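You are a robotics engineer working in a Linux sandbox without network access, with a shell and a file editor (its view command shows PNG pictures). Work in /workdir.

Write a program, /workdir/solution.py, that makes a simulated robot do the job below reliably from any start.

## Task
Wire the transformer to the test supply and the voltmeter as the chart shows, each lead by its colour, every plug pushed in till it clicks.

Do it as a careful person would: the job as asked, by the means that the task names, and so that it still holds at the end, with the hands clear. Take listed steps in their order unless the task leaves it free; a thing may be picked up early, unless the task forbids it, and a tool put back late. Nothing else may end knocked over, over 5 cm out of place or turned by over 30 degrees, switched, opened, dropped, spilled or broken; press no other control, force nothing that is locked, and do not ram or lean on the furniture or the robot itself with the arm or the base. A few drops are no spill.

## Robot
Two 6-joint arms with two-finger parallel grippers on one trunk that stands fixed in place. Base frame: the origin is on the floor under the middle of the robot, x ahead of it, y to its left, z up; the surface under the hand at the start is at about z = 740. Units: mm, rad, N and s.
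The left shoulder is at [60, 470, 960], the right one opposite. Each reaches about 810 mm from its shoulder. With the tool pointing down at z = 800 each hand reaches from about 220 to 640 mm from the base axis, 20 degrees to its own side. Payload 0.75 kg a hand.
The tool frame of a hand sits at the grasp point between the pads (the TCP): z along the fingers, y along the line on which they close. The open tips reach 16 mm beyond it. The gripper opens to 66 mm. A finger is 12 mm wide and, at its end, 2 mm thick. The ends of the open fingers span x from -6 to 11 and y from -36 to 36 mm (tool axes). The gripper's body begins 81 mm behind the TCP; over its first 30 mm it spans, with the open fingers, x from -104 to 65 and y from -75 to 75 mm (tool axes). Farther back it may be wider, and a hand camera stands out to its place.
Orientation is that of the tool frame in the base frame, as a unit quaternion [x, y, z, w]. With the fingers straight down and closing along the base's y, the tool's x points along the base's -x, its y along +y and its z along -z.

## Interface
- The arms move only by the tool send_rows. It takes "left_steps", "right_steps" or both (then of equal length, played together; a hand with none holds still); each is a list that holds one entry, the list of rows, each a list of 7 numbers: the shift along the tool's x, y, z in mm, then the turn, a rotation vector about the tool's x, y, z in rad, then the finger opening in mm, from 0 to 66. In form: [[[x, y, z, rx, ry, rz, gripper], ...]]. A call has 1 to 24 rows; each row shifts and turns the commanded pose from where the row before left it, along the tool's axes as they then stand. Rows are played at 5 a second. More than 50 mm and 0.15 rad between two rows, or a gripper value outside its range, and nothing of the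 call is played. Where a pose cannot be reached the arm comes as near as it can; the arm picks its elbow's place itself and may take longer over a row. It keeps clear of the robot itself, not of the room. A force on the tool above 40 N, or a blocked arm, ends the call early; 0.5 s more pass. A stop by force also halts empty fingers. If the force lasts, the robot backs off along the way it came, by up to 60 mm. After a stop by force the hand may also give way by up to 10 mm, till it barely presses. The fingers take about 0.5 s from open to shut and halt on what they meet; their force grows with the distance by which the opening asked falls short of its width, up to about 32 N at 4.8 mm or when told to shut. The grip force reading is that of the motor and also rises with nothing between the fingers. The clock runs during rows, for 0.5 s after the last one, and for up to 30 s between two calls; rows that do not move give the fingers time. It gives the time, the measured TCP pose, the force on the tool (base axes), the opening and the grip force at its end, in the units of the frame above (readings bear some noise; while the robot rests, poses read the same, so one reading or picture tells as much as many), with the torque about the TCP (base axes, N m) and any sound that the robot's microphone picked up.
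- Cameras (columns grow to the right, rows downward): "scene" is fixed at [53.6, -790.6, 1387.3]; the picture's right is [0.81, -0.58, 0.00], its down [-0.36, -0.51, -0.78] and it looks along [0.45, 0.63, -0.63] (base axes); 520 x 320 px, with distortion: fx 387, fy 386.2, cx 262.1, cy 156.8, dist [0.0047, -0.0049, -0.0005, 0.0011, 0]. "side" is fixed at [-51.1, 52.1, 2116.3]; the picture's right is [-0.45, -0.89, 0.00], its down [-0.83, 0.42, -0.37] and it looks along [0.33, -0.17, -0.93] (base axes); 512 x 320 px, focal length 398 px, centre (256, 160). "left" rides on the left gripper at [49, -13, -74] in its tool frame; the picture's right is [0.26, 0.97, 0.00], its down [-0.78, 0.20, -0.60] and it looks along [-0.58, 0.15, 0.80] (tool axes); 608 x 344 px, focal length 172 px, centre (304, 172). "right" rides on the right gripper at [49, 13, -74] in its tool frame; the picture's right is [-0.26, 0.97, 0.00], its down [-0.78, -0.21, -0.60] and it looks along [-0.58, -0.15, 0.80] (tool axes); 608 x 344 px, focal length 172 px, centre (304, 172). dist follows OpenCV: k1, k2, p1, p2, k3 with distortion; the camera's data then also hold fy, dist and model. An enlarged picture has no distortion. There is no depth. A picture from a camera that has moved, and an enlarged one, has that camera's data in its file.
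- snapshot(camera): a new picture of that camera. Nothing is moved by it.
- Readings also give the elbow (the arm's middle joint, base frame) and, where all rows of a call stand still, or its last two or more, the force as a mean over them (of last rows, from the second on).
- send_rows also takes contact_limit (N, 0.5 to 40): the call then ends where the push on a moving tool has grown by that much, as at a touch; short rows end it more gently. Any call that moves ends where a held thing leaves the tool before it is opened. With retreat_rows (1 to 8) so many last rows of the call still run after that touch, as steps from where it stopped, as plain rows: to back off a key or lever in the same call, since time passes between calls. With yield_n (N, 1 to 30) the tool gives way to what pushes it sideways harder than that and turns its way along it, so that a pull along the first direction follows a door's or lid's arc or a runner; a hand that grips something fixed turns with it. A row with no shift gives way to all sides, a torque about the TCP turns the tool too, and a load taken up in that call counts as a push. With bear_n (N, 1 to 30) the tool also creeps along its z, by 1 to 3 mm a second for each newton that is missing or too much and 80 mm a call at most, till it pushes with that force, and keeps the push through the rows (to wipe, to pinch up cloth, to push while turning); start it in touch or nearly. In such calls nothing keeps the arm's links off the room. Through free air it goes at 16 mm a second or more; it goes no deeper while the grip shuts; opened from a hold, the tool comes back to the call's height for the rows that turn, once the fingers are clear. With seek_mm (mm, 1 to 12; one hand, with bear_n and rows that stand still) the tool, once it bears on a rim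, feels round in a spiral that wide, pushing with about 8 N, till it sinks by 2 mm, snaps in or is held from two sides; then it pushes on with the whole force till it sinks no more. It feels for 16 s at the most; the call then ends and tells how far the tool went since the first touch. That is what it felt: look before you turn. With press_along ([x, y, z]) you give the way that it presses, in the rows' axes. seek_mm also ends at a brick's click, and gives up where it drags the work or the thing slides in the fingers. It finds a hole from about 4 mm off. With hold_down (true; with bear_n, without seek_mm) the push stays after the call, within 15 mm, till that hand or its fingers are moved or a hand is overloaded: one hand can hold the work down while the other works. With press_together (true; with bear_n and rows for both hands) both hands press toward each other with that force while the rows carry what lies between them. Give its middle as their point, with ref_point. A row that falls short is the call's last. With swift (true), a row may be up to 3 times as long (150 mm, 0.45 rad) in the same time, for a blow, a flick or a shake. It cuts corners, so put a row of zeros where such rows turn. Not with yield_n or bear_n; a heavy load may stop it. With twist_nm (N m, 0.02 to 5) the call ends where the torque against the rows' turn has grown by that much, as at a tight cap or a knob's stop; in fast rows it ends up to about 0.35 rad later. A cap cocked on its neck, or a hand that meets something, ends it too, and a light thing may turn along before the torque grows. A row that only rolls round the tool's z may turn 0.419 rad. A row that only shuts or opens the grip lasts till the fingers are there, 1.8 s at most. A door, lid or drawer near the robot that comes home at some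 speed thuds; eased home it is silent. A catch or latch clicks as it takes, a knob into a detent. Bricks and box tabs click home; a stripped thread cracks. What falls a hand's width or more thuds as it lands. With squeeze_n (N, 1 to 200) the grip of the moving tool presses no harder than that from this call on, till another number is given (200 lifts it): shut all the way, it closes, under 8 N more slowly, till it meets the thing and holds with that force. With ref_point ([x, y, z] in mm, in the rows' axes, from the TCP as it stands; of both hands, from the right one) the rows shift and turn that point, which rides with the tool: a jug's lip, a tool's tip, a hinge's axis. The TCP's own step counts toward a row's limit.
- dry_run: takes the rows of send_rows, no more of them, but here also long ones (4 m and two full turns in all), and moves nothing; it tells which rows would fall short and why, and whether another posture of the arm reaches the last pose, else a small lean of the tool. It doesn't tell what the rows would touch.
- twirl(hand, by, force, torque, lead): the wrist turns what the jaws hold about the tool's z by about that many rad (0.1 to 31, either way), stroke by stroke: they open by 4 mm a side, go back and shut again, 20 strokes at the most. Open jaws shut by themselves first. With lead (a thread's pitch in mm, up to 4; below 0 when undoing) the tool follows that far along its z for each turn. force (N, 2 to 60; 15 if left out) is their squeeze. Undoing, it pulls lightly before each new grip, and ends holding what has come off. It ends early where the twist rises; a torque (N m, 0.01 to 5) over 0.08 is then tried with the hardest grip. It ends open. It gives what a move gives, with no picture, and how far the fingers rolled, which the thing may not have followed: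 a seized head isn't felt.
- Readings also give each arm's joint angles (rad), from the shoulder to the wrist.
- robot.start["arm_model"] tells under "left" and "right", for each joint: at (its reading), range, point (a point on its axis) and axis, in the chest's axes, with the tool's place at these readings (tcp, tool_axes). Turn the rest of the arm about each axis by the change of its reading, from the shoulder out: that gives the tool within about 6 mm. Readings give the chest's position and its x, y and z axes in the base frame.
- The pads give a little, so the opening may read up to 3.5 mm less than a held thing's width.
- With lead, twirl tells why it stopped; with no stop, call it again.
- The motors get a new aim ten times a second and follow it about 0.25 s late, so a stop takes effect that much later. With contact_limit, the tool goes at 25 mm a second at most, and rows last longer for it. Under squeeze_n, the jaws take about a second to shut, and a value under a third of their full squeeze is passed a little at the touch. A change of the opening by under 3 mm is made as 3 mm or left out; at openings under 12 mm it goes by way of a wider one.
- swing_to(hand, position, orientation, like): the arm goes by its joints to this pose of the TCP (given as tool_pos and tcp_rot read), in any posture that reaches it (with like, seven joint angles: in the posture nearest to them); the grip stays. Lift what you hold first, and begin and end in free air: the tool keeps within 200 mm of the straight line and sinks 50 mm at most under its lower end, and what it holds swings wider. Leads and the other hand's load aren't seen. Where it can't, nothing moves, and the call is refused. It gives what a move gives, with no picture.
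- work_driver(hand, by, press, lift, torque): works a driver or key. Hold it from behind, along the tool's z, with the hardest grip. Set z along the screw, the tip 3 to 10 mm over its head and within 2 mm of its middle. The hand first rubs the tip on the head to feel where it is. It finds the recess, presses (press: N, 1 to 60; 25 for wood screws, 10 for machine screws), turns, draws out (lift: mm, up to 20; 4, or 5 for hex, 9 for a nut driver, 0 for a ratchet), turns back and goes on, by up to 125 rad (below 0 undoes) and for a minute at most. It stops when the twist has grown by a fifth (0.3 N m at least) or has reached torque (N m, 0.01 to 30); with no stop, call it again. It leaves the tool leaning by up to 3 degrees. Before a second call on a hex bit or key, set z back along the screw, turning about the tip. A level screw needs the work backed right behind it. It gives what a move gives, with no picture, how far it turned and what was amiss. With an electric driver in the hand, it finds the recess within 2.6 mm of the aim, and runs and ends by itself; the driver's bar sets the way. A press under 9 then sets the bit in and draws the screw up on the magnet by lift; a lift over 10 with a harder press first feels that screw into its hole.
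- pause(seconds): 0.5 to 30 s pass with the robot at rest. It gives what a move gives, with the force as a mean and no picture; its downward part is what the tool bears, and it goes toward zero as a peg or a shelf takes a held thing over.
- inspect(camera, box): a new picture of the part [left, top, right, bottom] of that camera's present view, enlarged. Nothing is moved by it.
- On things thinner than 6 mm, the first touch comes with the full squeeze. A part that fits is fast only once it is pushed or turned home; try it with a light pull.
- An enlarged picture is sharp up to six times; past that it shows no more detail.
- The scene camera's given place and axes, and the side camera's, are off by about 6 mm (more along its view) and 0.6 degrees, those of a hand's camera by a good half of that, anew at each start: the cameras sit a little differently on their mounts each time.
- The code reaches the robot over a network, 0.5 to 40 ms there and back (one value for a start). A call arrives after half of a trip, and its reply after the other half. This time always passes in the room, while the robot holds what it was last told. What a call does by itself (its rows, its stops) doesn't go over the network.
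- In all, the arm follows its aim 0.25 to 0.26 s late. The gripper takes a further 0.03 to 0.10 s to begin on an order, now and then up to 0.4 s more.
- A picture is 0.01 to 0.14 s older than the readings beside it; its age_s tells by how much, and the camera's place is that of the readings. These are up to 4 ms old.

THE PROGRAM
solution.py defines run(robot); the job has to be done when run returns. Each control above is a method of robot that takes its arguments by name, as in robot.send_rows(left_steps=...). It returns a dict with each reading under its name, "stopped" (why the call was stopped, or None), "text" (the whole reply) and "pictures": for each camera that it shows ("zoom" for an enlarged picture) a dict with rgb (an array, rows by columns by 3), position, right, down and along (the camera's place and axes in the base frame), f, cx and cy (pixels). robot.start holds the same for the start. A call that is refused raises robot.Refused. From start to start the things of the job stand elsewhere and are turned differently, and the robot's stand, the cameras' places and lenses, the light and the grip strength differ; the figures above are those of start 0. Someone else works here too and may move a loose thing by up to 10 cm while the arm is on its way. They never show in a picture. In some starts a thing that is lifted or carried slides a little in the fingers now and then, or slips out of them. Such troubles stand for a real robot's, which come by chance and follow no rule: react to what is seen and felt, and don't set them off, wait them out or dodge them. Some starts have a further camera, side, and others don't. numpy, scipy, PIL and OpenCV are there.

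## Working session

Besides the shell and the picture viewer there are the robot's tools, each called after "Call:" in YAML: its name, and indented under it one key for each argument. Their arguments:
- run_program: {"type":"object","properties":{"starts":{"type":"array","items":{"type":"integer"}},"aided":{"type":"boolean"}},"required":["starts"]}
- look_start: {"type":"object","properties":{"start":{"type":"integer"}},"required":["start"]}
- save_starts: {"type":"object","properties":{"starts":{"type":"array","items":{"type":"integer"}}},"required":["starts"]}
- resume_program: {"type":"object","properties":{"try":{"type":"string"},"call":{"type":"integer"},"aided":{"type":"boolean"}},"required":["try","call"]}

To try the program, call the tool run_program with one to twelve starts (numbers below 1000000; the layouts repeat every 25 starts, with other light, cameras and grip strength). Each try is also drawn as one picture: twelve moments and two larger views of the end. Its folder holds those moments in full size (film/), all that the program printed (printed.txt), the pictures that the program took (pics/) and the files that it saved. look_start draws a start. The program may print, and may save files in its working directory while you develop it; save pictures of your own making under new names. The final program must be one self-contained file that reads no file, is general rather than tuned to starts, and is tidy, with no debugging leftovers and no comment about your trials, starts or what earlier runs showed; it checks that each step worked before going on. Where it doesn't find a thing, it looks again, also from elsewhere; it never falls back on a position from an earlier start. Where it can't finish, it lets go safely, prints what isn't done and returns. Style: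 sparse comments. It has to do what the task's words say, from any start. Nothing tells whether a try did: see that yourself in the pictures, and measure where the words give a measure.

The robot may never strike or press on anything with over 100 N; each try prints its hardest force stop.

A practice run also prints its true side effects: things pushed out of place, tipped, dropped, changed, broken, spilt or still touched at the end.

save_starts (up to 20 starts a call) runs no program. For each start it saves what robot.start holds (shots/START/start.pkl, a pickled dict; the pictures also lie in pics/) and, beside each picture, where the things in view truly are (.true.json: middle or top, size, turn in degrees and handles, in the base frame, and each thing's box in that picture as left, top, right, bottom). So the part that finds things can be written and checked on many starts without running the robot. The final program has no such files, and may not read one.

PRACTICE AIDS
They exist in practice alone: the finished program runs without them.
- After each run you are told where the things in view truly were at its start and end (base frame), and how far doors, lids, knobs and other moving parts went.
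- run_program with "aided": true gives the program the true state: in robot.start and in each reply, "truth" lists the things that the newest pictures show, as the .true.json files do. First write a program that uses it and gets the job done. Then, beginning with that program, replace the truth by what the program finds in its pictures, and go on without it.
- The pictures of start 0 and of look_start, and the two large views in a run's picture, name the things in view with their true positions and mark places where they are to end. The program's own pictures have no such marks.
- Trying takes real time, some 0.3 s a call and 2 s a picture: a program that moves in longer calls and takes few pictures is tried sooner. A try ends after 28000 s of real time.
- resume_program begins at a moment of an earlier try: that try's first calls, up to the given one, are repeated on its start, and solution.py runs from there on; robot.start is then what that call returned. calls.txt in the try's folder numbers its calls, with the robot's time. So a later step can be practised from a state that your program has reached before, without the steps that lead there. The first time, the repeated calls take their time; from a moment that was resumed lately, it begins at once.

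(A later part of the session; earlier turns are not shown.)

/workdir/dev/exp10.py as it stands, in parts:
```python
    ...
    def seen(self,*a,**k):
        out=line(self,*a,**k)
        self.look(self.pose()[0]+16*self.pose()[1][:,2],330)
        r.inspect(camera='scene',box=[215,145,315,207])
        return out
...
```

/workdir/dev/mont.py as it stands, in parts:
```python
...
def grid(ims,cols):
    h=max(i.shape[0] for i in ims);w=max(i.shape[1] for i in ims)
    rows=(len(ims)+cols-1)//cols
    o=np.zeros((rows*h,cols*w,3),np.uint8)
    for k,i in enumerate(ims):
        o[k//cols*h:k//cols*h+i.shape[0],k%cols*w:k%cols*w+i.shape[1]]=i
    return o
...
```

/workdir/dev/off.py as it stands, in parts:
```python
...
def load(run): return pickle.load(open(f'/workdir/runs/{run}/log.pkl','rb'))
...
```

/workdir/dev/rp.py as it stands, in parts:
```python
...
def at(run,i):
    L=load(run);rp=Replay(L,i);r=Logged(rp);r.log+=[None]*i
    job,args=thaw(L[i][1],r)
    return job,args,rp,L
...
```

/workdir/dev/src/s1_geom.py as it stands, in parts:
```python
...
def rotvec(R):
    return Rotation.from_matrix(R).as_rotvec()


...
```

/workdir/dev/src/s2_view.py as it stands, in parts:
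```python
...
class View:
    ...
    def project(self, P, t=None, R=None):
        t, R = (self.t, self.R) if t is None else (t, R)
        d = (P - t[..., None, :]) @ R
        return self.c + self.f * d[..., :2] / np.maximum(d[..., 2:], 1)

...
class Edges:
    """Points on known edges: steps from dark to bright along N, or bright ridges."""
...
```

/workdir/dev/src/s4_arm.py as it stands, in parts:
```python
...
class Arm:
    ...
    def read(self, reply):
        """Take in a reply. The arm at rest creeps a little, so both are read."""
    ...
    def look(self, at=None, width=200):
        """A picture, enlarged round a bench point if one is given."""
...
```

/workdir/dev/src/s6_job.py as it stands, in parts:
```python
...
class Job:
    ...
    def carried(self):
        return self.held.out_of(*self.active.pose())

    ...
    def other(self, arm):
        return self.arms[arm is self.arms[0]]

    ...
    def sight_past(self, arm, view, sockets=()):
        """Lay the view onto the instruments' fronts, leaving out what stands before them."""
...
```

View /workdir/v/m.png

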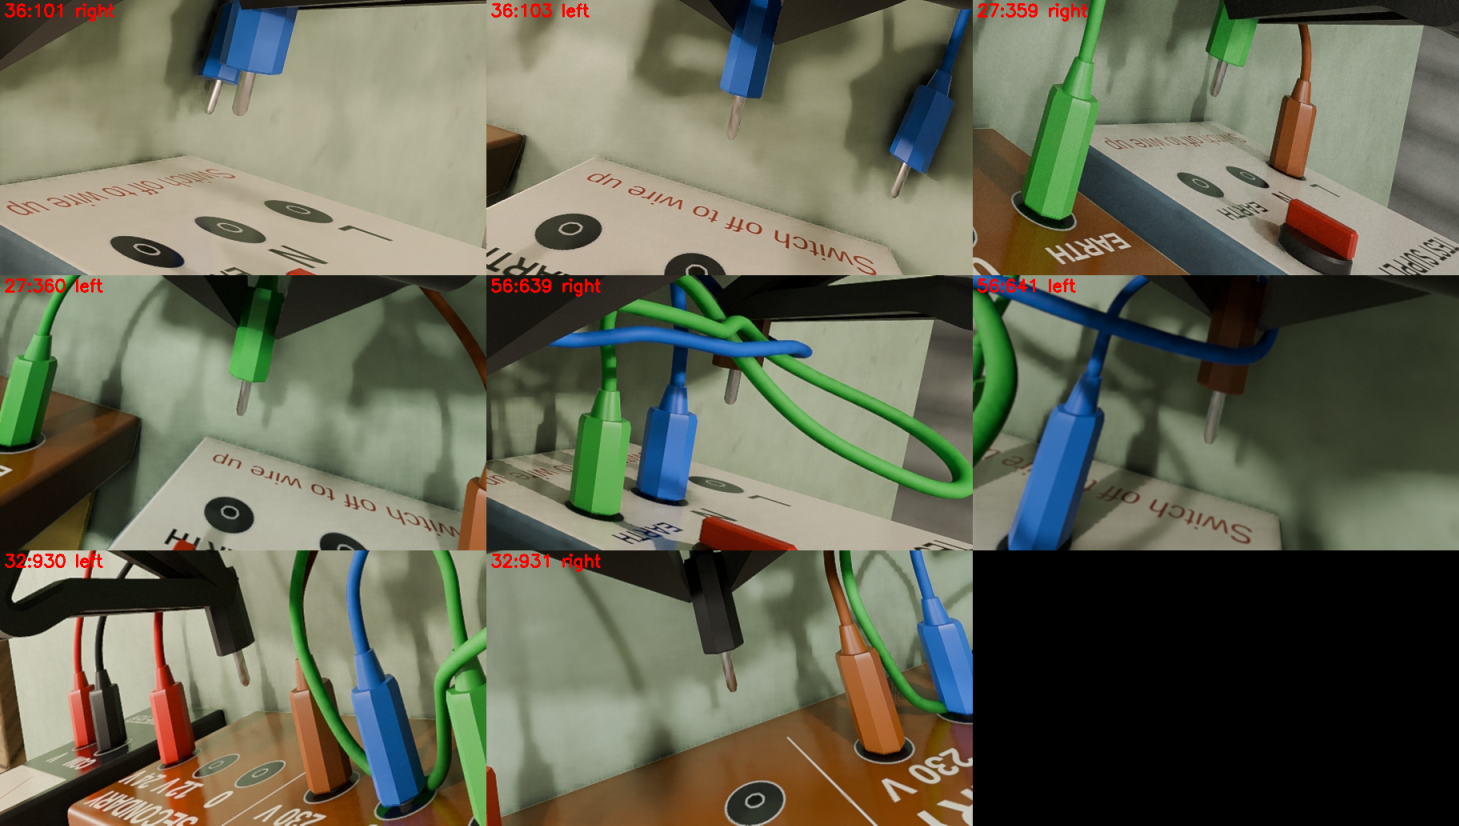

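```bash
cd /workdir/dev; cat src/s3*
```

```text
# ---------------------------------------------------------------- plugs

HUES = {'green': -133, 'blue': 120}


def table_colour(view):
    v, u = np.mgrid[4:view.mask.shape[0]:8, 4:view.mask.shape[1]:8]
    uv = np.c_[u.ravel(), v.ravel()]
    d = np.c_[(uv - view.c) / view.f, np.ones(len(uv))] @ view.R.T
    P = view.t - d * view.t[2] / np.minimum(d[:, 2:], -1e-3)
    rgb = view.rgb[uv[:, 1], uv[:, 0]]
    ok = (view.shows(uv) & (P[:, 0] > -300) & (P[:, 0] < -3) & (abs(P[:, 1]) < 550)
          & (rgb.min(1) > .65 * rgb.max(1)) & (rgb.max(1) > 60))
    if ok.sum() < 30:
        return np.array([150., 158., 137.])
    level = rgb[ok].mean(1)
    return np.median(rgb[ok] / level[:, None], 0) * np.percentile(level, 60)


def likeness(rgb, colour):
    """How much each pixel, given relative to the table's colour, looks like this lead."""
    top = rgb.max(-1)
    a, b = ((rgb[..., k] - rgb[..., 1]) / (top + .1) for k in (0, 2))
    chroma = np.hypot(a, b)
    if colour == 'black':
        # Shadows keep the table's tint; the plug does not, save on its darkest facets.
        tint = a + .6 * b + .25 * ramp(top, .27, .14)
        return ramp(chroma, .27, .17) * ramp(tint, -.045, .025) * ramp(top - .3 * ramp(tint, 0, .08), .7, .35)
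    hue = np.degrees(np.arctan2(b, a))
    # Bright light pales brown toward red's hue, but red is then the stronger colour.
    redder = hue + 13 + 28 * (np.clip(chroma, .42, .75) - .42)
    if colour == 'red':
        return ramp(chroma, .12, .28) * ramp(redder, -3, 3) * ramp(hue, 30, 15)
    if colour == 'brown':
        return ramp(chroma, .12, .25) * ramp(redder, 3, -3) * ramp(hue, -72, -59)
    return ramp(chroma, .12, .28) * ramp(abs(hue - HUES[colour]), 26, 16)


class Plug:
    """A plug's pose: p is the middle of the body's front, A's first column the pin's way."""

    def __init__(self, colour, p, A):
        self.colour, self.p, self.A = colour, p, A
        self.score = self.fit = self.crowd = 0.

    @property
    def axis(self):
        return self.A[:, 0]

    @property
    def yaw(self):
        return np.degrees(np.arctan2(self.axis[1], self.axis[0]))

    def at(self, s):
        return self.p + np.multiply.outer(s, self.axis)

    def into(self, p, R):
        return Plug(self.colour, R.T @ (self.p - p), R.T @ self.A)

    def out_of(self, p, R):
        return Plug(self.colour, R @ self.p + p, R @ self.A)

    def moved(self, x):
        """Turned and shifted in its own axes, about the middle of the body."""
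        A = self.A @ rot(x[:3])
        return Plug(self.colour, self.at(-BODY / 2) + self.A @ x[3:] + BODY / 2 * A[:, 0], A)

    def hull(self, radius=7.5, ends=(1, -BODY - CONE)):
        return np.array([self.p + self.A @ [s, radius * np.cos(a), radius * np.sin(a)]
                         for s in ends for a in np.arange(8) * np.pi / 4])

    def plausible(self):
        return self.score > .45 and self.fit > .55 or self.score > .72 and self.fit > .25


def plug_pattern():
    """Points (along, across) on and beside a plug, with weights for its colour."""
    body = np.linspace(-BODY + 2.5, -2.5, 7)
    groups = (([(s, w) for s in body for w in (-4.7, -1.7, 1.7, 4.7)], .8),
              ([(-BODY - s, 0) for s in (2, 5, 8, 11)], .2),
              ([(s, w) for s in body for w in (-9, 9)], -.5),
              ([(s, w) for s in (2.5, 5) for w in (-4.5, 4.5)], -.3),
              ([(s, 0) for s in (4, 7, 10)], -.1),
              ([(-BODY - s, w) for s in (3, 6) for w in (-6.5, 6.5)], -.2))
    return (np.array([p for points, _ in groups for p in points]),
            np.array([w / len(points) for points, w in groups for _ in points]))


PATTERN, PATTERN_WEIGHT = plug_pattern()
MAP_X, MAP_Y, MAP_STEP = -276., -620., 1.5
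MAP_POINTS = np.stack(np.meshgrid(MAP_X + MAP_STEP * np.arange(330), MAP_Y + MAP_STEP * np.arange(827),
                                  [FLAT], indexing='ij'), -1)[:, :, 0].astype(np.float32)


def top_view(view):
    """The picture laid out on the table, in units of the table's colour, and its px/mm there."""
    uv = view.project(MAP_POINTS, view.t.astype(np.float32), view.R.astype(np.float32))
    ray = MAP_POINTS - view.t
    depth = np.maximum(ray @ view.R[:, 2], 1)
    detail = view.f / depth * view.t[2] / norm(ray) * view.shows(uv)
    return sample(view.rgb, uv) / table_colour(view).astype(np.float32), detail


def lying_plugs(rgb, known, colour, least=.52):
    """Plugs of one colour in a top view, the best first."""
    rows, cols = np.nonzero(known)
    if not len(rows):
        return []
    window = np.s_[rows.min():rows.max() + 1, cols.min():cols.max() + 1]
    like = np.where(known, likeness(rgb, colour), .35)[window].astype(np.float32)
    best, way = np.zeros_like(like), np.zeros_like(like)
    for yaw in np.radians(np.arange(0, 360, 10)):
        kernel = np.zeros((41, 41), np.float32)
        at = ((PATTERN + [BODY / 2, 0]) @ rz(yaw)[:2, :2].T / MAP_STEP + 20).round().astype(int)
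        np.add.at(kernel, tuple(at.T), PATTERN_WEIGHT)
        value = cv2.filter2D(like, -1, kernel)
        way[value > best] = yaw
        best = np.maximum(best, value)
    best *= known[window]
    plugs = []
    while best.max() > least and len(plugs) < 5:
        i, j = np.unravel_index(best.argmax(), best.shape)
        A = rz(way[i, j])
        plugs.append(Plug(colour, MAP_POINTS[window][i, j] + BODY / 2 * A[:, 0], A))
        cv2.circle(best, (int(j), int(i)), 7, 0, -1)
        ends = [(int(j + s * A[1, 0]), int(i + s * A[0, 0])) for s in (-16, 12)]
        cv2.line(best, *ends, 0, 9)
    return plugs


def cord_pixels(rgb, colour):
    """Where a top view shows this lead. A black cord is too thin for its tint to tell."""
    like = likeness(rgb, colour)
    if colour == 'black':
        top = rgb.max(-1) + .01
        ground = cv2.morphologyEx(top, cv2.MORPH_CLOSE, np.ones((7, 7)))
        like = np.maximum(like, ramp(top / ground, .75, .55) * ramp(np.ptp(rgb, axis=-1) / (top + .1), .25, .15))
    return like > .4


def on_map(image, P):
    return sample(image, ((np.atleast_2d(P)[:, 1::-1] - [MAP_Y, MAP_X]) / MAP_STEP)[None])[0]


def along_cord(cord, plug, step=5.):
    """Places on a plug's cord: (the place, the plug as it would lie with the cord straight)."""
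    like = cv2.GaussianBlur(cord.astype(np.float32), (0, 0), 1.)
    paths, ways, scores = plug.at(-BODY - CONE)[None, None], np.radians([plug.yaw + 180]), np.zeros(1)
    for _ in range(30):
        turns = np.tile(np.radians([-22, -10, 0, 10, 22]), len(ways))
        paths, ways = paths.repeat(5, 0), ways.repeat(5) + turns
        ends = paths[:, -1] + step * np.c_[np.cos(ways), np.sin(ways), 0 * ways]
        scores = scores.repeat(5) + on_map(like, ends) - 1.5 * turns ** 2
        best = np.argsort(-scores)[:150]
        paths, ways, scores = np.concatenate([paths, ends[:, None]], 1)[best], ways[best], scores[best]
    path, places = paths[0], []
    seen = on_map(like, path) > .35
    for k in range(2, len(path) - 1):
        if k > 3 and not seen[k - 4:k].any():
            break
        if seen[k - 1:k + 2].all():
            way, place = unit(path[k - 1] - path[k + 1]), -BODY - CONE - k * step
            places.append((place, Plug(plug.colour, path[k] - place * way, rz(np.arctan2(way[1], way[0])))))
    return places


def onto_cord(cord, plug, place):
    """Shift the plug sideways till that place lies on the cord. None if no cord is near."""
    like = cv2.GaussianBlur(cord.astype(np.float32), (0, 0), 1.)
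    options = [plug.moved(np.array([0, 0, 0, 0, t, 0])) for t in sorted(range(-10, 11), key=abs)]
    values = [on_map(like, option.at(place + np.arange(-8, 9, 2))).mean() for option in options]
    return options[np.argmax(values)] if max(values) > .3 else None


def crowding(view, plug):
    """How much of the ground on which the fingers would come down is taken by cords (0 to 1)."""
    spots = [(s, side * w, -3) for s in range(-34, -9, 2) for w in (8.5, 10, 11.5, 13, 14.5) for side in (-1, 1)]
    uv = view.project(plug.p + np.array(spots) @ plug.A.T)
    rgb = sample(view.rgb, uv[None])[0] / table_colour(view)
    cord = np.max([likeness(rgb, colour) for colour in CHART if not colour == plug.colour == 'black'], 0)
    return ramp((cord * view.shows(uv)).mean(), .04, .2)


def plug_outline(plug, eye):
    """Edge points in the plug's axes as seen from eye."""
    eye = plug.A.T @ (eye - plug.p)
    a = (np.arange(8) + .5) * np.pi / 4
    corner = FLAT / np.cos(np.pi / 8) * np.c_[0 * a, np.cos(a), np.sin(a)]
    face = np.c_[0 * a, np.cos(a - np.pi / 8), np.sin(a - np.pi / 8)]
    lit = (face @ eye - FLAT) / norm(eye) > .14
    across = unit(np.cross(X, eye))
    e = Edges()
    for k in range(8):
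        c, d = corner[k], corner[k - 1]
        if lit[k] != lit[(k + 1) % 8]:
            e.line(c - 1.5 * X, c - (BODY - 3) * X, c, 20, 'side')
        elif lit[k] and min(unit(eye) @ face[k], unit(eye) @ face[(k + 1) % 8]) > .35:
            e.line(c - 1.5 * X, c - (BODY - 1.5) * X, across, 10, 'facet', weight=.5)
        for s, way, cover, part in ((0, 1, 2.8, 'front'), (-BODY, -1, 4.8, 'rear')):
            if lit[k] != (way * (eye[0] - s) > 0):
                for u in (.2, .4, .6, .8):
                    P = .94 * (d + u * (c - d)) + s * X
                    if abs(P @ across) > cover:
                        e.add(P[None], unit(c - d), way * X, True, 1.5, part)
    for side in (-1, 1):
        w = side * across
        e.line(3 * X + 1.7 * w, (PIN - 2.5) * X + 1.7 * w, w, 8, 'pin', weight=.5)
    e.line(PIN * X - .5 * across, PIN * X + .5 * across, X, 3, 'tip')
    return e


def outline_in(view, plug):
    e = plug_outline(plug, view.t)
    return e, *image_normals(view, plug.p + e.P @ plug.A.T, e.T @ plug.A.T, e.N @ plug.A.T)[:2]


def fit_plug(view, plug, sigma):
    """The plug's pose that fits the picture, near the given one. sigma: degrees, mm in its axes."""
    sigma = np.r_[np.radians(sigma[:3]), sigma[3:]]
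    rgb = view.rgb / table_colour(view).astype(np.float32)
    like = likeness(cv2.GaussianBlur(rgb, (0, 0), .8), plug.colour).astype(np.float32)
    like[view.mask == 0] = .4
    scale = view.f / ((plug.at(-BODY / 2) - view.t) @ view.R[:, 2])
    outline, _, normals = outline_in(view, plug)
    share = dict(side=.25, facet=0, front=.3, rear=.05, pin=.15, tip=.1)
    if not view.shows(view.project(plug.at(np.array([0., 6.])))).any():
        share['rear'] = .3
    weight = np.array([share[part] / (outline.part == part).sum() for part in outline.part])

    def colour_score(xs, blur):
        axis = rot(xs[:, :3])[:, :, 0] @ plug.A.T
        middle = plug.at(-BODY / 2) + xs[:, 3:] @ plug.A.T
        across = unit(np.cross(axis, view.t - middle))
        P = middle[:, None] + (PATTERN[:, :1] + BODY / 2) * axis[:, None] + PATTERN[:, 1:] * across[:, None]
        return sample(cv2.GaussianBlur(like, (0, 0), blur), view.project(P)) @ PATTERN_WEIGHT

    def score(xs, k):
        blur = max(1., scale * .75 ** k * 1.6)
        gy, gx = np.gradient(cv2.GaussianBlur(np.log(rgb + .15), (0, 0), blur), axis=(0, 1))
        P = (outline.P + BODY / 2 * X) @ rot(xs[:, :3]).transpose(0, 2, 1) + xs[:, None, 3:]
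        uv = view.project(plug.at(-BODY / 2) + P @ plug.A.T)
        slope = norm(sample(gx, uv) * normals[:, :1] + sample(gy, uv) * normals[:, 1:])
        return colour_score(xs, 1.5 * blur) + np.where(view.shows(uv), np.tanh(4 * blur * slope), .3) @ weight

    x, _ = search(score, np.diag(sigma ** 2), 7, 1000)
    x[0] = 0
    steps = np.diag([1e-4] * 3 + [1e-2] * 3)
    for reach in (1.5, 1., .7, .5, .4):
        reach = max(2., np.round(2 * reach * scale) / 2)
        e, uv, n = outline_in(view, plug.moved(x))
        at, values = profiles(np.dstack([rgb, like]), uv, n, reach)
        slope = norm(gaussian_filter1d(values[..., :3], 2, 1, order=1))
        drop = ramp(-gaussian_filter1d(values[..., 3], 4, 1, order=1), 0, .05)
        rim = np.isin(e.part, ('side', 'front', 'rear'))
        d, height = peaks(at, slope * np.where(rim[:, None], .25 + .75 * drop, 1), reach)
        d += peaks(*rebase(at, slope, d), 1.)[0]
        found = uv + d[:, None] * n
        seen = view.shows(uv + 2 * n)
        ok = seen & (height > .012) & (abs(d) < reach)
        for _ in range(3):
            poses = [plug.moved(x + step) for step in np.r_[np.zeros((1, 6)), steps]]
            uvs = np.array([view.project(q.p + e.P @ q.A.T) for q in poses])
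            r = ((found - uvs[0]) * n).sum(1)
            J = (((uvs[1:] - uvs[0]) * n).sum(-1) / steps.sum(1)[:, None]).T
            w = ok * e.weight / (1 + (2.5 * r / reach) ** 2) ** 2
            H = J.T @ (J * w[:, None]) + np.diag(sigma ** -2.)
            x += np.linalg.solve(H, J.T @ (w * r) - x / sigma ** 2)
    fitted, good = plug.moved(x), ok & (abs(r) < 1.3)
    fitted.score = float(colour_score(x[None], scale * .7)[0])
    groups = (('side',), ('front',), ('pin', 'tip')) if seen[e.part == 'front'].any() else (('side',), ('rear',))
    fitted.fit = np.mean([good[k].sum() / max(3, seen[k].sum()) for k in (np.isin(e.part, g) for g in groups)])
    fitted.debug = dict(found=found, uv=uvs[0], ok=ok, r=r, n=n, e=e, H=H, x=x, like=like)  # DEV
    return fitted


def plug_in_socket(view, seat):
    """The plug that stands in this seat, judged by its rear half, or None."""
    mask, best = view.mask.copy(), None
    like = likeness(view.rgb / table_colour(view), seat.colour)
    for gap in (.5, 4, 7.5, 11):
        guess = Plug(seat.colour, seat.at(-gap), seat.A)
        view.hide(guess.hull(11, (PIN + 2, -6)))
        plug = fit_plug(view, guess, [1, 2, 2, 1.2, 1, .7])
        view.mask = mask.copy()
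        plug.score = sample(like, view.project(plug.at(np.linspace(-26, -4, 23)))[None]).mean()
        if plug.score > .5 and plug.fit > (best.fit + .15 if best else .35):
            best = plug
    return best


def rebase(at, response, centre):
    """Short pieces of the profiles round the given places."""
    near = np.arange(-7, 7.1, .5)
    return near, np.array([np.interp(c + near, at, line) for c, line in zip(centre, response)])
```

```bash
cd /workdir/dev; cat src/s2*; cat plot.py | head -30; python - <<'E'
exec(open('rp.py').read())
for run,k in (('028_start27',359),('027_start32',930)):
    L=load(run)
    print([(i,kw['name']) for i,(n,kw,r) in enumerate(L) if n=='check' and k-30<i<k+3])
E
```

```text
# ---------------------------------------------------------------- pictures

# A finger in tool axes, y counted outward from its pad
FINGER_TIP = np.array([[8.5, 0, 16], [8.5, 2.7, 16], [-1, 0, 16], [-1, 2.7, 16],
                       [20, 0, -38], [20, 24, -38], [-20, 0, -38], [-20, 24, -38]])
FINGER_ROOT = np.array([[x, y, z] for x, z in ((21, -38), (31, -49), (29, -60), (22, -70),
                                               (-24, -58), (-20, -38)) for y in (0, 26)])


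def finger(points, gap, side):
    return (points + [0, gap / 2, 0]) * [1, side, 1]


def sample(image, uv):
    shape = uv.shape[:-1]
    uv = uv.reshape(-1, shape[-1], 2).astype(np.float32)
    out = cv2.remap(image, uv, None, cv2.INTER_LINEAR, borderMode=cv2.BORDER_REPLICATE)
    return out.reshape(shape + image.shape[2:])


class View:
    """A hand camera's picture; t and R place the camera (right, down, along)."""

    def __init__(self, picture, t, R):
        self.rgb = picture['rgb'].astype(np.float32)
        self.gray = self.rgb.mean(2)
        self.f = picture['f']
        self.c = np.array([picture['cx'], picture['cy']]) - .5
        self.t, self.R = t, R
        self.mask = np.zeros(self.gray.shape, np.uint8)
        self.mask[2:-2, 2:-2] = 1

    def project(self, P, t=None, R=None):
        t, R = (self.t, self.R) if t is None else (t, R)
        d = (P - t[..., None, :]) @ R
        return self.c + self.f * d[..., :2] / np.maximum(d[..., 2:], 1)

    def ray(self, uv):
        return unit(self.R @ np.r_[(uv - self.c) / self.f, 1])

    def move(self, x):
        self.t, self.R = self.t + x[3:], rot(x[:3]) @ self.R

    def hide(self, P, margin=0.):
        """Mask out the convex hull of these points."""
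        if ((P - self.t) @ self.R[:, 2]).min() < 3:
            return
        hull = cv2.convexHull(np.clip(self.project(P), -3e4, 3e4).round().astype(np.int32))
        cv2.fillConvexPoly(self.mask, hull, 0)
        cv2.polylines(self.mask, [hull], True, 0, max(1, int(2 * margin * self.f)))

    def shows(self, uv):
        rows, cols = self.mask.shape
        return self.mask[np.clip(uv[..., 1], 0, rows - 1).astype(int),
                         np.clip(uv[..., 0], 0, cols - 1).astype(int)] > 0


def image_normals(view, P, T, N):
    """Pixels of edge points P with tangents T, their normals towards N, and px/mm across."""
    uv = view.project(P)
    n = unit(view.project(P + .1 * T) - uv)[:, ::-1] * [1, -1]
    scale = 10 * (n * (view.project(P + .1 * N) - uv)).sum(1)
    return uv, n * np.where(scale < 0, -1, 1)[:, None], abs(scale)


def profiles(image, uv, n, reach):
    at = np.arange(-reach - 6, reach + 6.1, .5)
    line = uv[:, None] + at[:, None] * n[:, None]
    along = (n[:, ::-1] * [1, -1])[:, None]
    return at, sum(sample(image, line + k * along) for k in (-1, 0, 1)) / 3


def peaks(at, response, reach):
    """Place and height of the best peak near the middle of each profile."""
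    i = np.arange(len(response))
    j = (response * np.exp(-.5 * (at / reach) ** 2))[:, 12:-12].argmax(1) + 12
    for _ in range(2):
        j = j + (response[i, j + 1] > response[i, j]) - (response[i, j - 1] > response[i, j])
    a, b, c = response[i, j - 1], response[i, j], response[i, j + 1]
    return at[j] + .5 * np.clip(.5 * (a - c) / np.minimum(a - 2 * b + c, -1e-6), -1, 1), b


def search(score, cov, rounds, first=1200):
    """Cross-entropy search for the best score(samples, round) under a Gaussian prior."""
    mean, spread, prior = np.zeros(len(cov)), cov, np.linalg.inv(cov)
    for k in range(rounds):
        xs = mean + rng.standard_normal((first if k < 2 else 400, len(cov))) @ np.linalg.cholesky(spread).T
        s = score(xs, k)
        best = np.argsort(.003 * ((xs @ prior) * xs).sum(1) - s)[:35]
        mean, spread = xs[best].mean(0), 1.6 * np.cov(xs[best].T) + .08 * spread
    return mean, s[best].mean()


class Edges:
    """Points on known edges: steps from dark to bright along N, or bright ridges."""

    def __init__(self):
        self.P, self.T, self.N = np.zeros((3, 0, 3))
        self.step, self.weight, self.part = np.zeros(0, bool), np.zeros(0), np.zeros(0, str)

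    def add(self, P, T, N, step, weight, part):
        for name, value in dict(P=P, T=T + 0 * P, N=N + 0 * P, step=[step] * len(P),
                                weight=[weight] * len(P), part=[part] * len(P)).items():
            setattr(self, name, np.concatenate([getattr(self, name), value]))

    def line(self, a, b, N, count, part='', step=True, weight=1.):
        a, b = np.array(a, float), np.array(b, float)
        self.add(a + np.outer((np.arange(count) + .5) / count, b - a), unit(b - a), N, step, weight, part)

    def ring(self, centre, radius, count, part, step=False):
        a = np.arange(count) * 2 * np.pi / count
        N = np.c_[0 * a, np.cos(a), np.sin(a)]
        self.add(centre + radius * N, np.cross(X, N), N, step, 1., part)

    def only(self, chosen):
        e = Edges()
        vars(e).update({name: value[chosen] for name, value in vars(self).items()})
        return e

    def slide(self, view, reach):
        """Turn the view by the picture shift that lays these edges best on the picture's."""
        uv, n, scale = image_normals(view, self.P, self.T, self.N)
        ok = view.shows(uv)
        if ok.sum() < 30:
            return
        uv, n, s = uv[ok], n[ok], max(1., .4 * np.median(scale[ok]))
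        gy, gx = np.gradient(cv2.GaussianBlur(np.log(view.gray + 15), (0, 0), s))
        (gxy, gxx), gyy = np.gradient(gx), np.gradient(gy)[0]
        at = np.arange(-reach, reach + .1, max(.8 * s, reach / 25))
        shifts = np.stack(np.meshgrid(at, at), -1).reshape(-1, 1, 2)
        slope = (sample(np.dstack([gx, gy]), uv + shifts) * n).sum(-1)
        bend = (sample(np.dstack([gxx, 2 * gxy, gyy]), uv + shifts)
                * np.c_[n[:, 0] ** 2, n[:, 0] * n[:, 1], n[:, 1] ** 2]).sum(-1)
        fit = np.tanh(np.where(self.step[ok], 6 * s * slope, -12 * s * s * bend)).sum(1)
        view.move(np.r_[np.cross(view.ray(uv.mean(0) + shifts[fit.argmax(), 0]), view.ray(uv.mean(0))), 0, 0, 0])

    def fit(self, view, cov, reaches=(6, 5, 4, 3, 2.5, 2)):
        """Move the view onto the edges. Returns the points that fit, those in sight, the information."""
        prior, x = np.linalg.inv(cov), np.zeros(6)
        steps = np.diag([1e-4] * 3 + [1e-2] * 3)
        for reach in reaches:
            uv, n, scale = image_normals(view, self.P, self.T, self.N)
            seen = view.shows(uv)
            if seen.sum() < 12:
                return seen & False, seen, np.zeros((6, 6))
            at, values = profiles(view.gray, uv, n, reach)
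            s = 2 * max(1., .3 * np.median(scale[seen]))
            d, height = peaks(at, np.where(self.step[:, None], s * gaussian_filter1d(values, s, order=1),
                                           -s * s * gaussian_filter1d(values, s, order=2)), reach)
            ok, found = seen & (height > 2) & (abs(d) < reach), uv + d[:, None] * n
            for _ in range(3):
                uv = view.project(self.P)
                r = ((found - uv) * n).sum(1)
                moved = view.project(self.P, view.t + steps[:, 3:], rot(steps[:, :3]) @ view.R)
                J = (((moved - uv) * n).sum(-1) / steps.sum(1)[:, None]).T
                w = 4 * ok * self.weight / (1 + (4 * r / reach) ** 2) ** 2
                H = J.T @ (J * w[:, None])
                dx = np.linalg.solve(H + prior, J.T @ (w * r) - prior @ x)
                x += dx
                view.move(dx)
        return ok & (abs(r) < 1.2), seen, H


def finger_edges(gap):
    e = Edges()
    for side in (-1, 1):
        for a, b, N, count in (((8.73, 3.14, 15), (15.9, 16.93, -19), X, 14),
                               ((-1.18, .13, 15), (-13.27, 3.47, -19), -X, 14),
                               ((5.7, .12, 16.15), (-.8, .1, 16), Z, 8)):
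            e.line(*finger(np.array([a, b]), gap, side), N, count)
    return e


def panel_edges():
    e = Edges()
    radius = {'supply': 8.14, 'transformer': 8.82, 'voltmeter': 8.58}
    for part, y in SOCKETS.values():
        e.ring(np.array([0, y, SOCKET_Z]), radius[part], 36, part, step=part == 'supply')
        e.ring(np.array([-.4, y, SOCKET_Z]), 2.54, 18, part)
    e.line((0, 0, 26), (0, 0, 78), Y, 16, 'transformer', step=False)
    e.line((.84, 110, 1.1), (.84, -110, 1.1), -Z, 36, 'transformer', weight=.3)
    for y, N in ((-157.8, -Y), (-246.3, Y)):
        e.line((0, y, 77), (0, y, 131), N, 12, 'voltmeter')
    for z, N in ((75.7, Z), (134.4, -Z)):
        e.line((0, -162, z), (0, -244, z), N, 16, 'voltmeter')
    e.line((.63, -160, 1.6), (.63, -248, 1.6), -Z, 16, 'voltmeter', weight=.3)
    for y, N in ((281.2, -Y), (154.3, Y)):
        e.line((.3, y, 7), (.3, y, 109), N, 16, 'supply', weight=.3)
    for z, N in ((2, Z), (114.8, -Z)):
        e.line((.3, 275, z), (.3, 158, z), N, 18, 'supply', weight=.3)
    return e


def panel_sketch():
    """The fronts' rough colours at 1 px/mm, and where the sketch holds."""
    image, known = np.zeros((165, 580, 3), np.float32), np.zeros((165, 580), np.float32)
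    for y0, y1, z0, z1, colour in (
            (285, -260, -14, 0, (130, 145, 115)), (281, 154, 0, 113, (165, 160, 145)),
            (116, -116, 0, 92, (135, 70, 25)), (-152, -252, 0, 135, (35, 38, 33)),
            (-158, -246, 74, 132, (170, 165, 150)), (275, 160, 96, 106, (110, 108, 100)),
            (78, 8, 72, 83, (165, 130, 100)), (-14, -104, 72, 83, (165, 130, 100)),
            (112, -110, 56, 66, (150, 100, 65)), (-164, -244, 13, 21, (95, 95, 90)),
            (-170, -228, 56, 66, (75, 75, 70))):
        image[150 - z1:150 - z0, 300 - y0:300 - y1] = colour
        known[150 - z1:150 - z0, 300 - y0:300 - y1] = 1
    for _, y in SOCKETS.values():
        cv2.circle(image, (int(300 - y), int(152 - SOCKET_Z)), 8, (45, 48, 45), -1)
    cv2.circle(image, (125, 66), 11, (50, 35, 32), -1)
    return image, known


def match_sketch(view, cov, width=300):
    """Move the view so that the fronts' colours lie roughly right. Returns the correlation."""
    def features(rgb):
        log = np.log(rgb + 12).astype(np.float32)
        return np.dstack([log.mean(2), 2.4 * (log[..., 0] - log[..., 1])])

    image, known = panel_sketch()
    known[:, :300 - width] = known[:, 300 + width:] = 0
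    sketch, picture = features(image) * known[..., None], features(view.rgb)
    r, c = np.nonzero(known)
    P = np.c_[0 * r, 299.5 - c, 151.5 - r].astype(np.float32)
    seen = np.nonzero(view.shows(view.project(P)))[0]
    if len(seen) < 3000:
        return 0.
    k = rng.choice(seen, 450, replace=False)
    r, c, P = r[k], c[k], P[k]
    scale = view.f / norm(P - view.t).mean()
    blurs = (8, 7, 5, 4, 4, 3, 3, 2, 2, 2, 1.5, 1.5)

    def score(xs, k):
        a = cv2.GaussianBlur(sketch, (0, 0), blurs[k])[r, c] / cv2.GaussianBlur(known, (0, 0), blurs[k])[r, c, None]
        uv = view.project(P, (view.t + xs[:, 3:]).astype(np.float32), (rot(xs[:, :3]) @ view.R).astype(np.float32))
        b = sample(cv2.GaussianBlur(picture, (0, 0), .7 * blurs[k] * scale), uv)
        w = view.shows(uv)[..., None].astype(np.float32)
        n = w.sum(1, keepdims=True) + 1e-3
        a, b = ((v - (v * w).sum(1, keepdims=True) / n) * w for v in (a, b))
        return ((a * b).sum((1, 2)) / np.sqrt((a * a).sum((1, 2)) * (b * b).sum((1, 2)) + 1e-6)
                * np.minimum(1, n[:, 0, 0] / 330))

    x, value = search(score, cov, len(blurs), 2000)
    view.move(x)
    return value

import numpy as np,cv2
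COL=[(255,0,0),(0,140,0),(0,0,255),(0,0,0),(200,0,200),(0,160,200),(160,160,0)]
def plot(series,w=600,h=200,title='',lines=True):
    im=np.full((h,w,3),255,np.uint8)
    xs=np.concatenate([np.asarray(s[0],float) for s in series]);ys=np.concatenate([np.asarray(s[1],float) for s in series])
    x0,x1,y0,y1=np.nanmin(xs),np.nanmax(xs),np.nanmin(ys),np.nanmax(ys)
    X=lambda x:int(40+(x-x0)/(x1-x0+1e-9)*(w-50));Y=lambda y:int(h-15-(y-y0)/(y1-y0+1e-9)*(h-30))
    if y0<0<y1: cv2.line(im,(40,Y(0)),(w,Y(0)),(200,200,200))
    if x0<0<x1: cv2.line(im,(X(0),0),(X(0),h),(200,200,200))
    for k,s in enumerate(series):
        pts=[(X(a),Y(b)) for a,b in zip(s[0],s[1]) if np.isfinite(a+b)]
        for i,p in enumerate(pts):
            cv2.circle(im,p,2,COL[k%7],-1)
            if lines and i: cv2.line(im,pts[i-1],p,COL[k%7],1)
    for t,p in((f'{y1:.3g}',(0,20)),(f'{y0:.3g}',(0,h-15)),(f'{x0:.3g}',(40,h-2)),(f'{x1:.3g}',(w-40,h-2)),(title,(w//2,12))): cv2.putText(im,t,p,0,0.4,(0,0,0),1)
    return im
[(330, 'step'), (358, 'insert')]
[(902, 'step'), (929, 'insert')]
```

```bash
cd /workdir/dev; cat > g2.py <<'E'
exec(open('rp.py').read())
ims=[]
for run,k in (('028_start27',358),('027_start32',929)):
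    job,args,rp,L=at(run,k)
    seat=job.bench.seat(args[0]);other=job.other(job.active)
    print(other.side,other.q,len(other.sightings))
    view=other.look(.5*(job.carried().at(-9)+seat.p),140)
    fit0=Edges.fit
    def fit(self,view,cov,reaches=()):
        t0=view.t.copy();R0=view.R.copy()
        out=fit0(self,view,cov,reaches);ok,seen,H=out
        im=view.rgb[...,::-1].astype(np.uint8).copy();im[view.mask==0]//=2
        for uv,o in zip(view.project(self.P)[seen],ok[seen]): cv2.circle(im,tuple(map(int,uv.round())),1,(0,255,0) if o else (0,0,255),-1)
        ims.append(im);print(ok.sum(),seen.sum(),view.t-tt,np.degrees(rotvec(view.R@RR.T)),np.sqrt(np.diag(cov)))
        return out
    Edges.fit=fit;tt,RR=view.t.copy(),view.R.copy()
    job.sight_past(other,view)
    Edges.fit=fit0
cv2.imwrite('../v/m.png',grid([cv2.resize(i,(608,344)) for i in ims],2))
E
python g2.py
```

```text
right [ 0.82  0.6   1.87 -0.6  -0.37 -2.02] 18
39 145 [ 0.38 -0.36  0.05] [0.61 0.1  0.87] [0.   0.   0.   0.85 0.85 0.89]
71 144 [-1.9  -0.98 -2.38] [ 1.28 -0.2  -2.45] [0.02 0.02 0.02 2.94 2.96 3.07]
137 138 [ 2.25 -1.31  2.2 ] [-0.17 -1.41 -0.76] [0.02 0.02 0.02 2.94 2.96 3.07]
  sight right True 137 138 [ 2.3 -1.3  2.2]
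left [-0.64  0.53  2.02  0.58 -0.43  2.03] 25
176 180 [-1.64 -0.23 -0.64] [-0.03  0.72 -0.13] [0.   0.   0.   0.85 0.84 0.84]
  sight left True 176 180 [-1.6 -0.2 -0.6]
```

View /workdir/v/m.png

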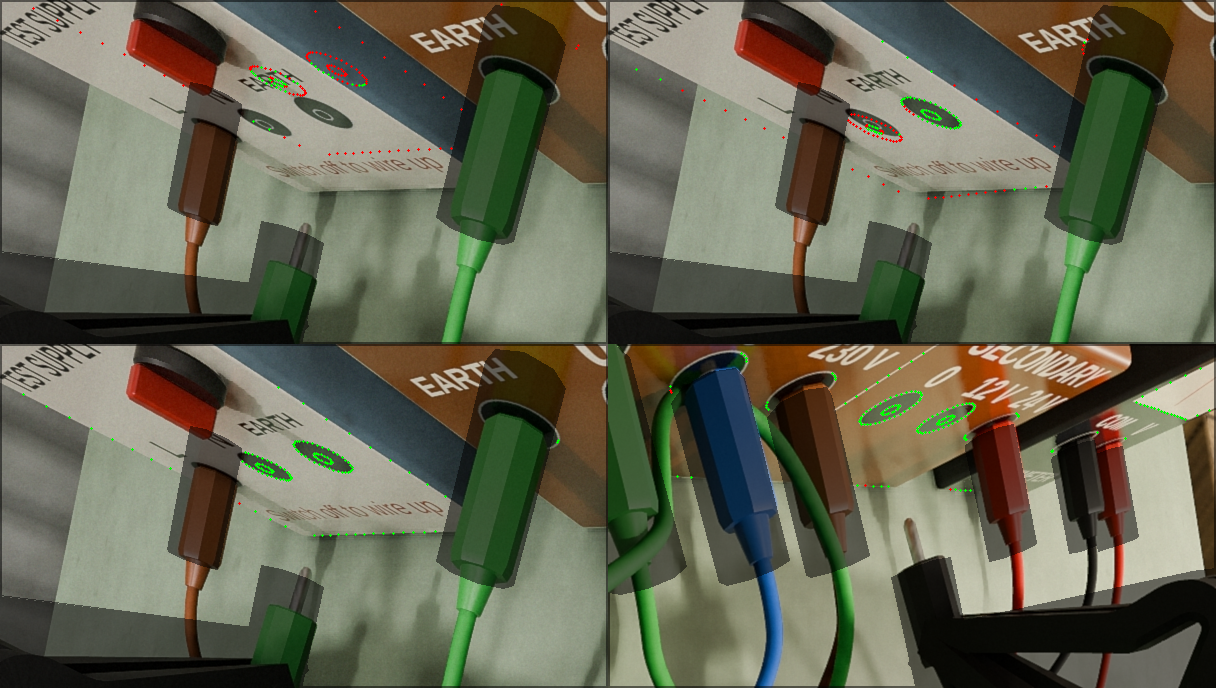

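```bash
cd /workdir/dev; python - <<'E'
import re,glob,numpy as np
rows=[]
for f in sorted(glob.glob('../runs/02[4-8]_*/printed.txt')):
    for l in open(f):
        m=re.match(r'  held .* ax \S+ \S+ (\S+) (\S+) E\[(.*?)\].* (\d+)$',l.strip('\n'))
        if m:
            e=np.array(m[3].split(),float)+[1.2,0,0]
            rows.append((float(m[1]),float(m[2]),*e,f[8:19],int(m[4])))
print(len(rows))
for r in sorted(rows):
    if r[0]<.5 or r[1]<.62 or abs(r[2])>4 or np.hypot(r[3],r[4])>2.5: print('%.2f %.2f  %.1f %.1f %.1f %s %d'%r)
E
```

```text
861
0.14 0.84  -0.7 1.2 0.5 028_start41 122
0.14 0.90  -0.8 -0.7 0.2 028_start47 115
0.18 0.53  -11.0 -0.5 -0.4 028_start56 640
0.19 0.91  -1.4 0.7 0.7 027_start46 115
0.20 0.79  -1.4 -1.1 0.6 027_start33 113
0.22 0.80  -0.7 -0.9 1.1 027_start25 431
0.26 0.88  0.0 -1.2 -0.8 028_start39 301
0.26 0.88  0.1 -1.9 -0.2 024_start4/ 112
0.27 0.50  -11.3 -0.5 -1.0 028_start56 642
0.27 0.86  -1.6 -0.9 0.2 027_start40 287
0.28 0.38  -7.4 -0.7 0.1 024_start24 635
0.29 0.52  -6.6 -0.2 -0.3 024_start24 678
0.30 0.88  -1.4 0.4 -0.6 028_start27 195
0.31 0.90  -1.1 -0.2 0.2 027_start32 394
0.33 0.70  -0.1 -0.3 1.3 028_start56 470
0.33 0.89  -0.4 0.3 -0.4 028_start43 137
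0.34 0.82  -1.2 -1.4 0.8 028_start56 483
0.34 0.84  -1.3 -1.2 0.0 024_start24 201
0.34 0.93  -1.2 0.7 0.9 028_start36 151
0.35 0.90  -4.7 -1.9 -1.0 024_start4/ 975
0.36 0.86  -6.5 -0.3 0.3 024_start24 633
0.36 0.92  -0.6 0.2 -0.4 028_start27 188
0.37 0.89  -0.5 -0.7 0.3 024_start24 933
0.37 0.92  -2.6 0.7 0.6 028_start36 751
0.37 0.95  -0.3 -1.4 -0.2 027_start44 966
0.39 0.89  -1.6 0.2 0.6 027_start46 850
0.39 0.90  -5.6 0.3 1.0 024_start24 676
0.39 0.95  -1.2 -1.2 0.4 027_start25 424
0.40 0.95  -0.4 -2.2 -0.4 028_start56 1011
0.41 0.81  -0.6 -2.1 -1.1 027_start40 862
0.41 0.86  -0.8 -0.6 -0.2 027_start40 189
0.41 0.90  0.0 -0.4 -0.3 028_start56 477
0.41 0.91  -0.4 -1.0 -0.2 027_start25 1063
0.41 0.95  -0.4 0.5 0.5 024_start24 851
0.41 0.95  0.0 -1.1 -0.5 027_start25 765
0.42 0.79  -0.6 -1.0 0.8 028_start56 463
0.42 0.87  -1.1 -1.1 -0.5 027_start44 867
0.42 0.88  -1.8 -0.8 1.0 027_start40 202
0.42 0.90  -0.5 0.9 -0.6 028_start43 401
0.42 0.95  -0.8 0.5 0.7 027_start46 843
0.42 0.95  -0.7 -0.9 0.0 027_start25 979
0.43 0.62  -1.0 0.4 0.0 028_start27 588
0.43 0.91  -1.9 0.4 0.6 028_start36 999
0.43 0.91  -0.7 -0.8 0.1 027_start25 1070
0.43 0.91  -0.4 -0.5 0.0 027_start40 196
0.43 0.92  -1.2 -1.1 0.3 028_start56 186
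0.43 0.92  -1.1 0.6 0.2 028_start27 853
0.43 0.94  -0.6 1.5 0.7 028_start43 880
0.43 0.95  -1.1 -1.2 0.0 028_start47 202
0.43 0.95  -1.0 0.6 0.2 027_start46 933
0.43 0.95  -0.6 0.4 0.0 028_start43 130
0.43 0.95  -0.4 -2.1 -0.2 028_start56 1097
0.43 0.95  -0.4 -0.9 0.3 027_start44 289
0.44 0.85  -0.1 -1.0 0.0 028_start39 473
0.44 0.87  -0.4 0.7 -0.5 028_start43 416
0.44 0.88  -0.6 -0.3 -0.1 028_start56 197
0.44 0.93  -0.6 -1.5 0.4 027_start25 503
0.44 0.93  -0.3 -0.6 0.0 027_start40 182
0.44 0.95  -0.4 0.0 0.4 028_start27 846
0.44 0.95  0.0 -1.8 -0.2 027_start33 779
0.45 0.40  1.1 0.2 -0.2 028_start56 565
0.45 0.86  -1.2 -1.5 -0.4 027_start44 973
0.45 0.86  -1.1 -1.0 0.8 027_start33 592
0.45 0.86  -0.9 -1.3 -0.5 028_start56 1018
0.45 0.88  -1.3 1.0 1.0 028_start43 965
0.45 0.90  -1.0 1.1 -0.6 028_start27 574
0.45 0.91  -0.5 -0.1 0.2 027_start25 986
0.45 0.92  -1.0 -0.5 0.9 027_start40 280
0.45 0.92  -0.8 -0.7 -0.1 028_start36 509
0.45 0.92  -0.1 -1.9 -1.1 024_start4/ 482
0.45 0.92  0.0 -0.6 -0.2 028_start56 273
0.45 0.92  0.9 -0.2 1.0 027_start32 979
0.45 0.93  -0.5 -0.4 0.7 024_start24 940
0.45 0.95  -1.2 0.6 0.5 028_start27 931
0.45 0.95  -0.9 0.4 0.2 028_start41 975
0.45 0.95  -0.2 -1.2 -0.6 027_start44 876
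0.46 0.88  0.4 0.3 -0.6 027_start32 972
0.46 0.92  -0.6 -2.0 0.4 028_start47 108
0.46 0.94  0.1 -1.5 -0.8 027_start40 701
0.46 0.95  -0.5 0.2 0.0 028_start41 888
0.46 0.95  -0.5 0.4 0.4 028_start41 115
0.46 0.95  -0.2 -1.2 0.8 028_start47 453
0.46 0.95  -0.2 -0.5 0.1 028_start47 774
0.46 0.95  -0.1 -2.1 -0.1 028_start39 830
0.46 0.95  0.0 -1.8 -0.5 024_start4/ 887
0.46 0.95  0.0 0.7 -0.6 028_start27 277
0.46 0.96  -0.5 -1.6 1.0 028_start47 217
0.47 0.78  -0.6 -0.2 -0.1 028_start56 635
0.47 0.86  -1.4 1.2 0.5 028_start43 710
0.47 0.87  -0.2 -1.5 -0.2 028_start35 887
0.47 0.90  -0.7 0.7 0.8 024_start24 858
0.47 0.92  -0.8 0.4 0.6 028_start27 924
0.47 0.92  -0.4 -1.0 0.1 028_start56 179
0.47 0.93  -0.5 -1.8 -0.3 024_start4/ 982
0.47 0.95  -1.2 1.4 0.7 028_start43 796
0.47 0.95  -0.6 0.1 0.1 028_start27 113
0.47 0.95  -0.5 -1.4 -0.5 028_start39 905
0.47 0.95  -0.4 -1.7 -0.9 028_start56 810
0.47 0.95  -0.1 -1.2 -0.3 028_start35 458
0.47 0.95  0.0 -1.1 -0.9 028_start39 109
0.48 0.86  -0.5 -1.0 0.5 028_start47 539
0.48 0.89  -1.3 -1.7 -0.6 027_start44 883
0.48 0.93  -1.5 1.1 0.8 028_start43 972
0.48 0.93  -1.3 -0.6 0.3 028_start56 110
0.48 0.93  -0.6 -0.1 0.1 028_start41 982
0.48 0.93  -0.3 -1.5 -0.5 027_start33 677
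0.48 0.93  0.0 -1.6 -0.5 024_start4/ 894
0.48 0.95  -1.0 0.6 0.2 024_start24 766
0.48 0.95  -0.9 -0.6 1.0 027_start40 101
0.48 0.95  -0.4 -1.6 -0.1 028_start39 912
0.48 0.95  -0.3 1.4 1.1 028_start41 802
0.48 0.95  -0.2 -1.7 0.8 027_start33 485
0.48 0.95  -0.2 -0.8 0.4 027_start32 387
0.49 0.81  -0.4 -0.2 0.3 027_start32 565
0.49 0.88  0.1 -2.1 -0.9 028_start39 294
0.49 0.89  -1.7 0.1 0.7 028_start36 1006
0.49 0.89  -0.7 0.5 0.5 024_start24 691
0.49 0.90  -0.3 -1.1 0.4 028_start35 364
0.49 0.91  -0.8 0.1 0.8 028_start36 922
0.49 0.91  -0.6 -0.1 -0.1 028_start41 716
0.49 0.93  -1.0 -1.7 0.4 027_start33 492
0.49 0.93  -0.5 -1.7 0.7 028_start47 532
0.49 0.94  0.4 -2.4 -0.8 027_start40 954
0.49 0.95  -1.1 -1.6 0.5 027_start25 341
0.49 0.95  -0.9 -1.3 0.7 027_start33 585
0.49 0.95  -0.9 -1.2 -0.4 028_start47 781
0.49 0.95  -0.9 1.0 1.0 027_start46 772
0.49 0.95  -0.8 -0.5 -0.1 027_start46 374
0.49 0.95  -0.8 0.8 0.7 027_start46 758
0.49 0.95  -0.8 1.0 0.2 027_start46 751
0.49 0.95  -0.7 -1.6 0.6 028_start56 103
0.49 0.95  -0.7 0.6 0.5 028_start36 835
0.49 0.95  -0.6 -1.1 -0.4 027_start33 957
0.49 0.95  -0.6 -0.1 -0.1 028_start36 915
0.49 0.95  -0.4 0.6 0.3 027_start46 766
0.49 0.96  -1.4 -1.5 -0.2 027_start40 772
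0.51 0.29  4.8 -0.6 -1.6 028_start36 102
0.51 0.55  -0.2 -0.9 -0.2 027_start32 577
0.52 0.55  -0.4 -1.1 -0.6 027_start32 228
0.58 0.95  -0.3 -2.5 -0.8 024_start4/ 574
0.65 0.54  1.0 -0.7 -0.2 027_start33 378
0.65 0.71  -0.2 -0.3 -2.7 027_start32 963
0.66 0.51  -0.6 0.0 -0.7 028_start27 487
0.68 0.46  -3.9 -1.9 -0.4 027_start40 444
0.69 0.28  0.1 -0.9 -0.9 028_start56 454
0.69 0.59  -0.9 -0.8 0.6 028_start56 1088
0.73 0.63  0.5 0.0 -3.6 027_start25 1054
0.75 0.88  -2.0 -0.2 5.0 028_start27 398
0.75 0.96  -0.6 -2.4 -1.1 027_start32 838
0.76 0.61  -1.2 0.7 -0.5 028_start27 268
0.78 0.41  -0.5 -1.8 -2.0 028_start56 670
0.78 0.58  0.1 -0.9 -0.1 024_start4/ 776
0.80 0.47  -0.4 0.1 -2.3 028_start27 394
0.80 0.58  -0.3 0.2 0.4 027_start46 753
0.83 0.60  -0.2 -0.8 1.0 028_start27 742
```

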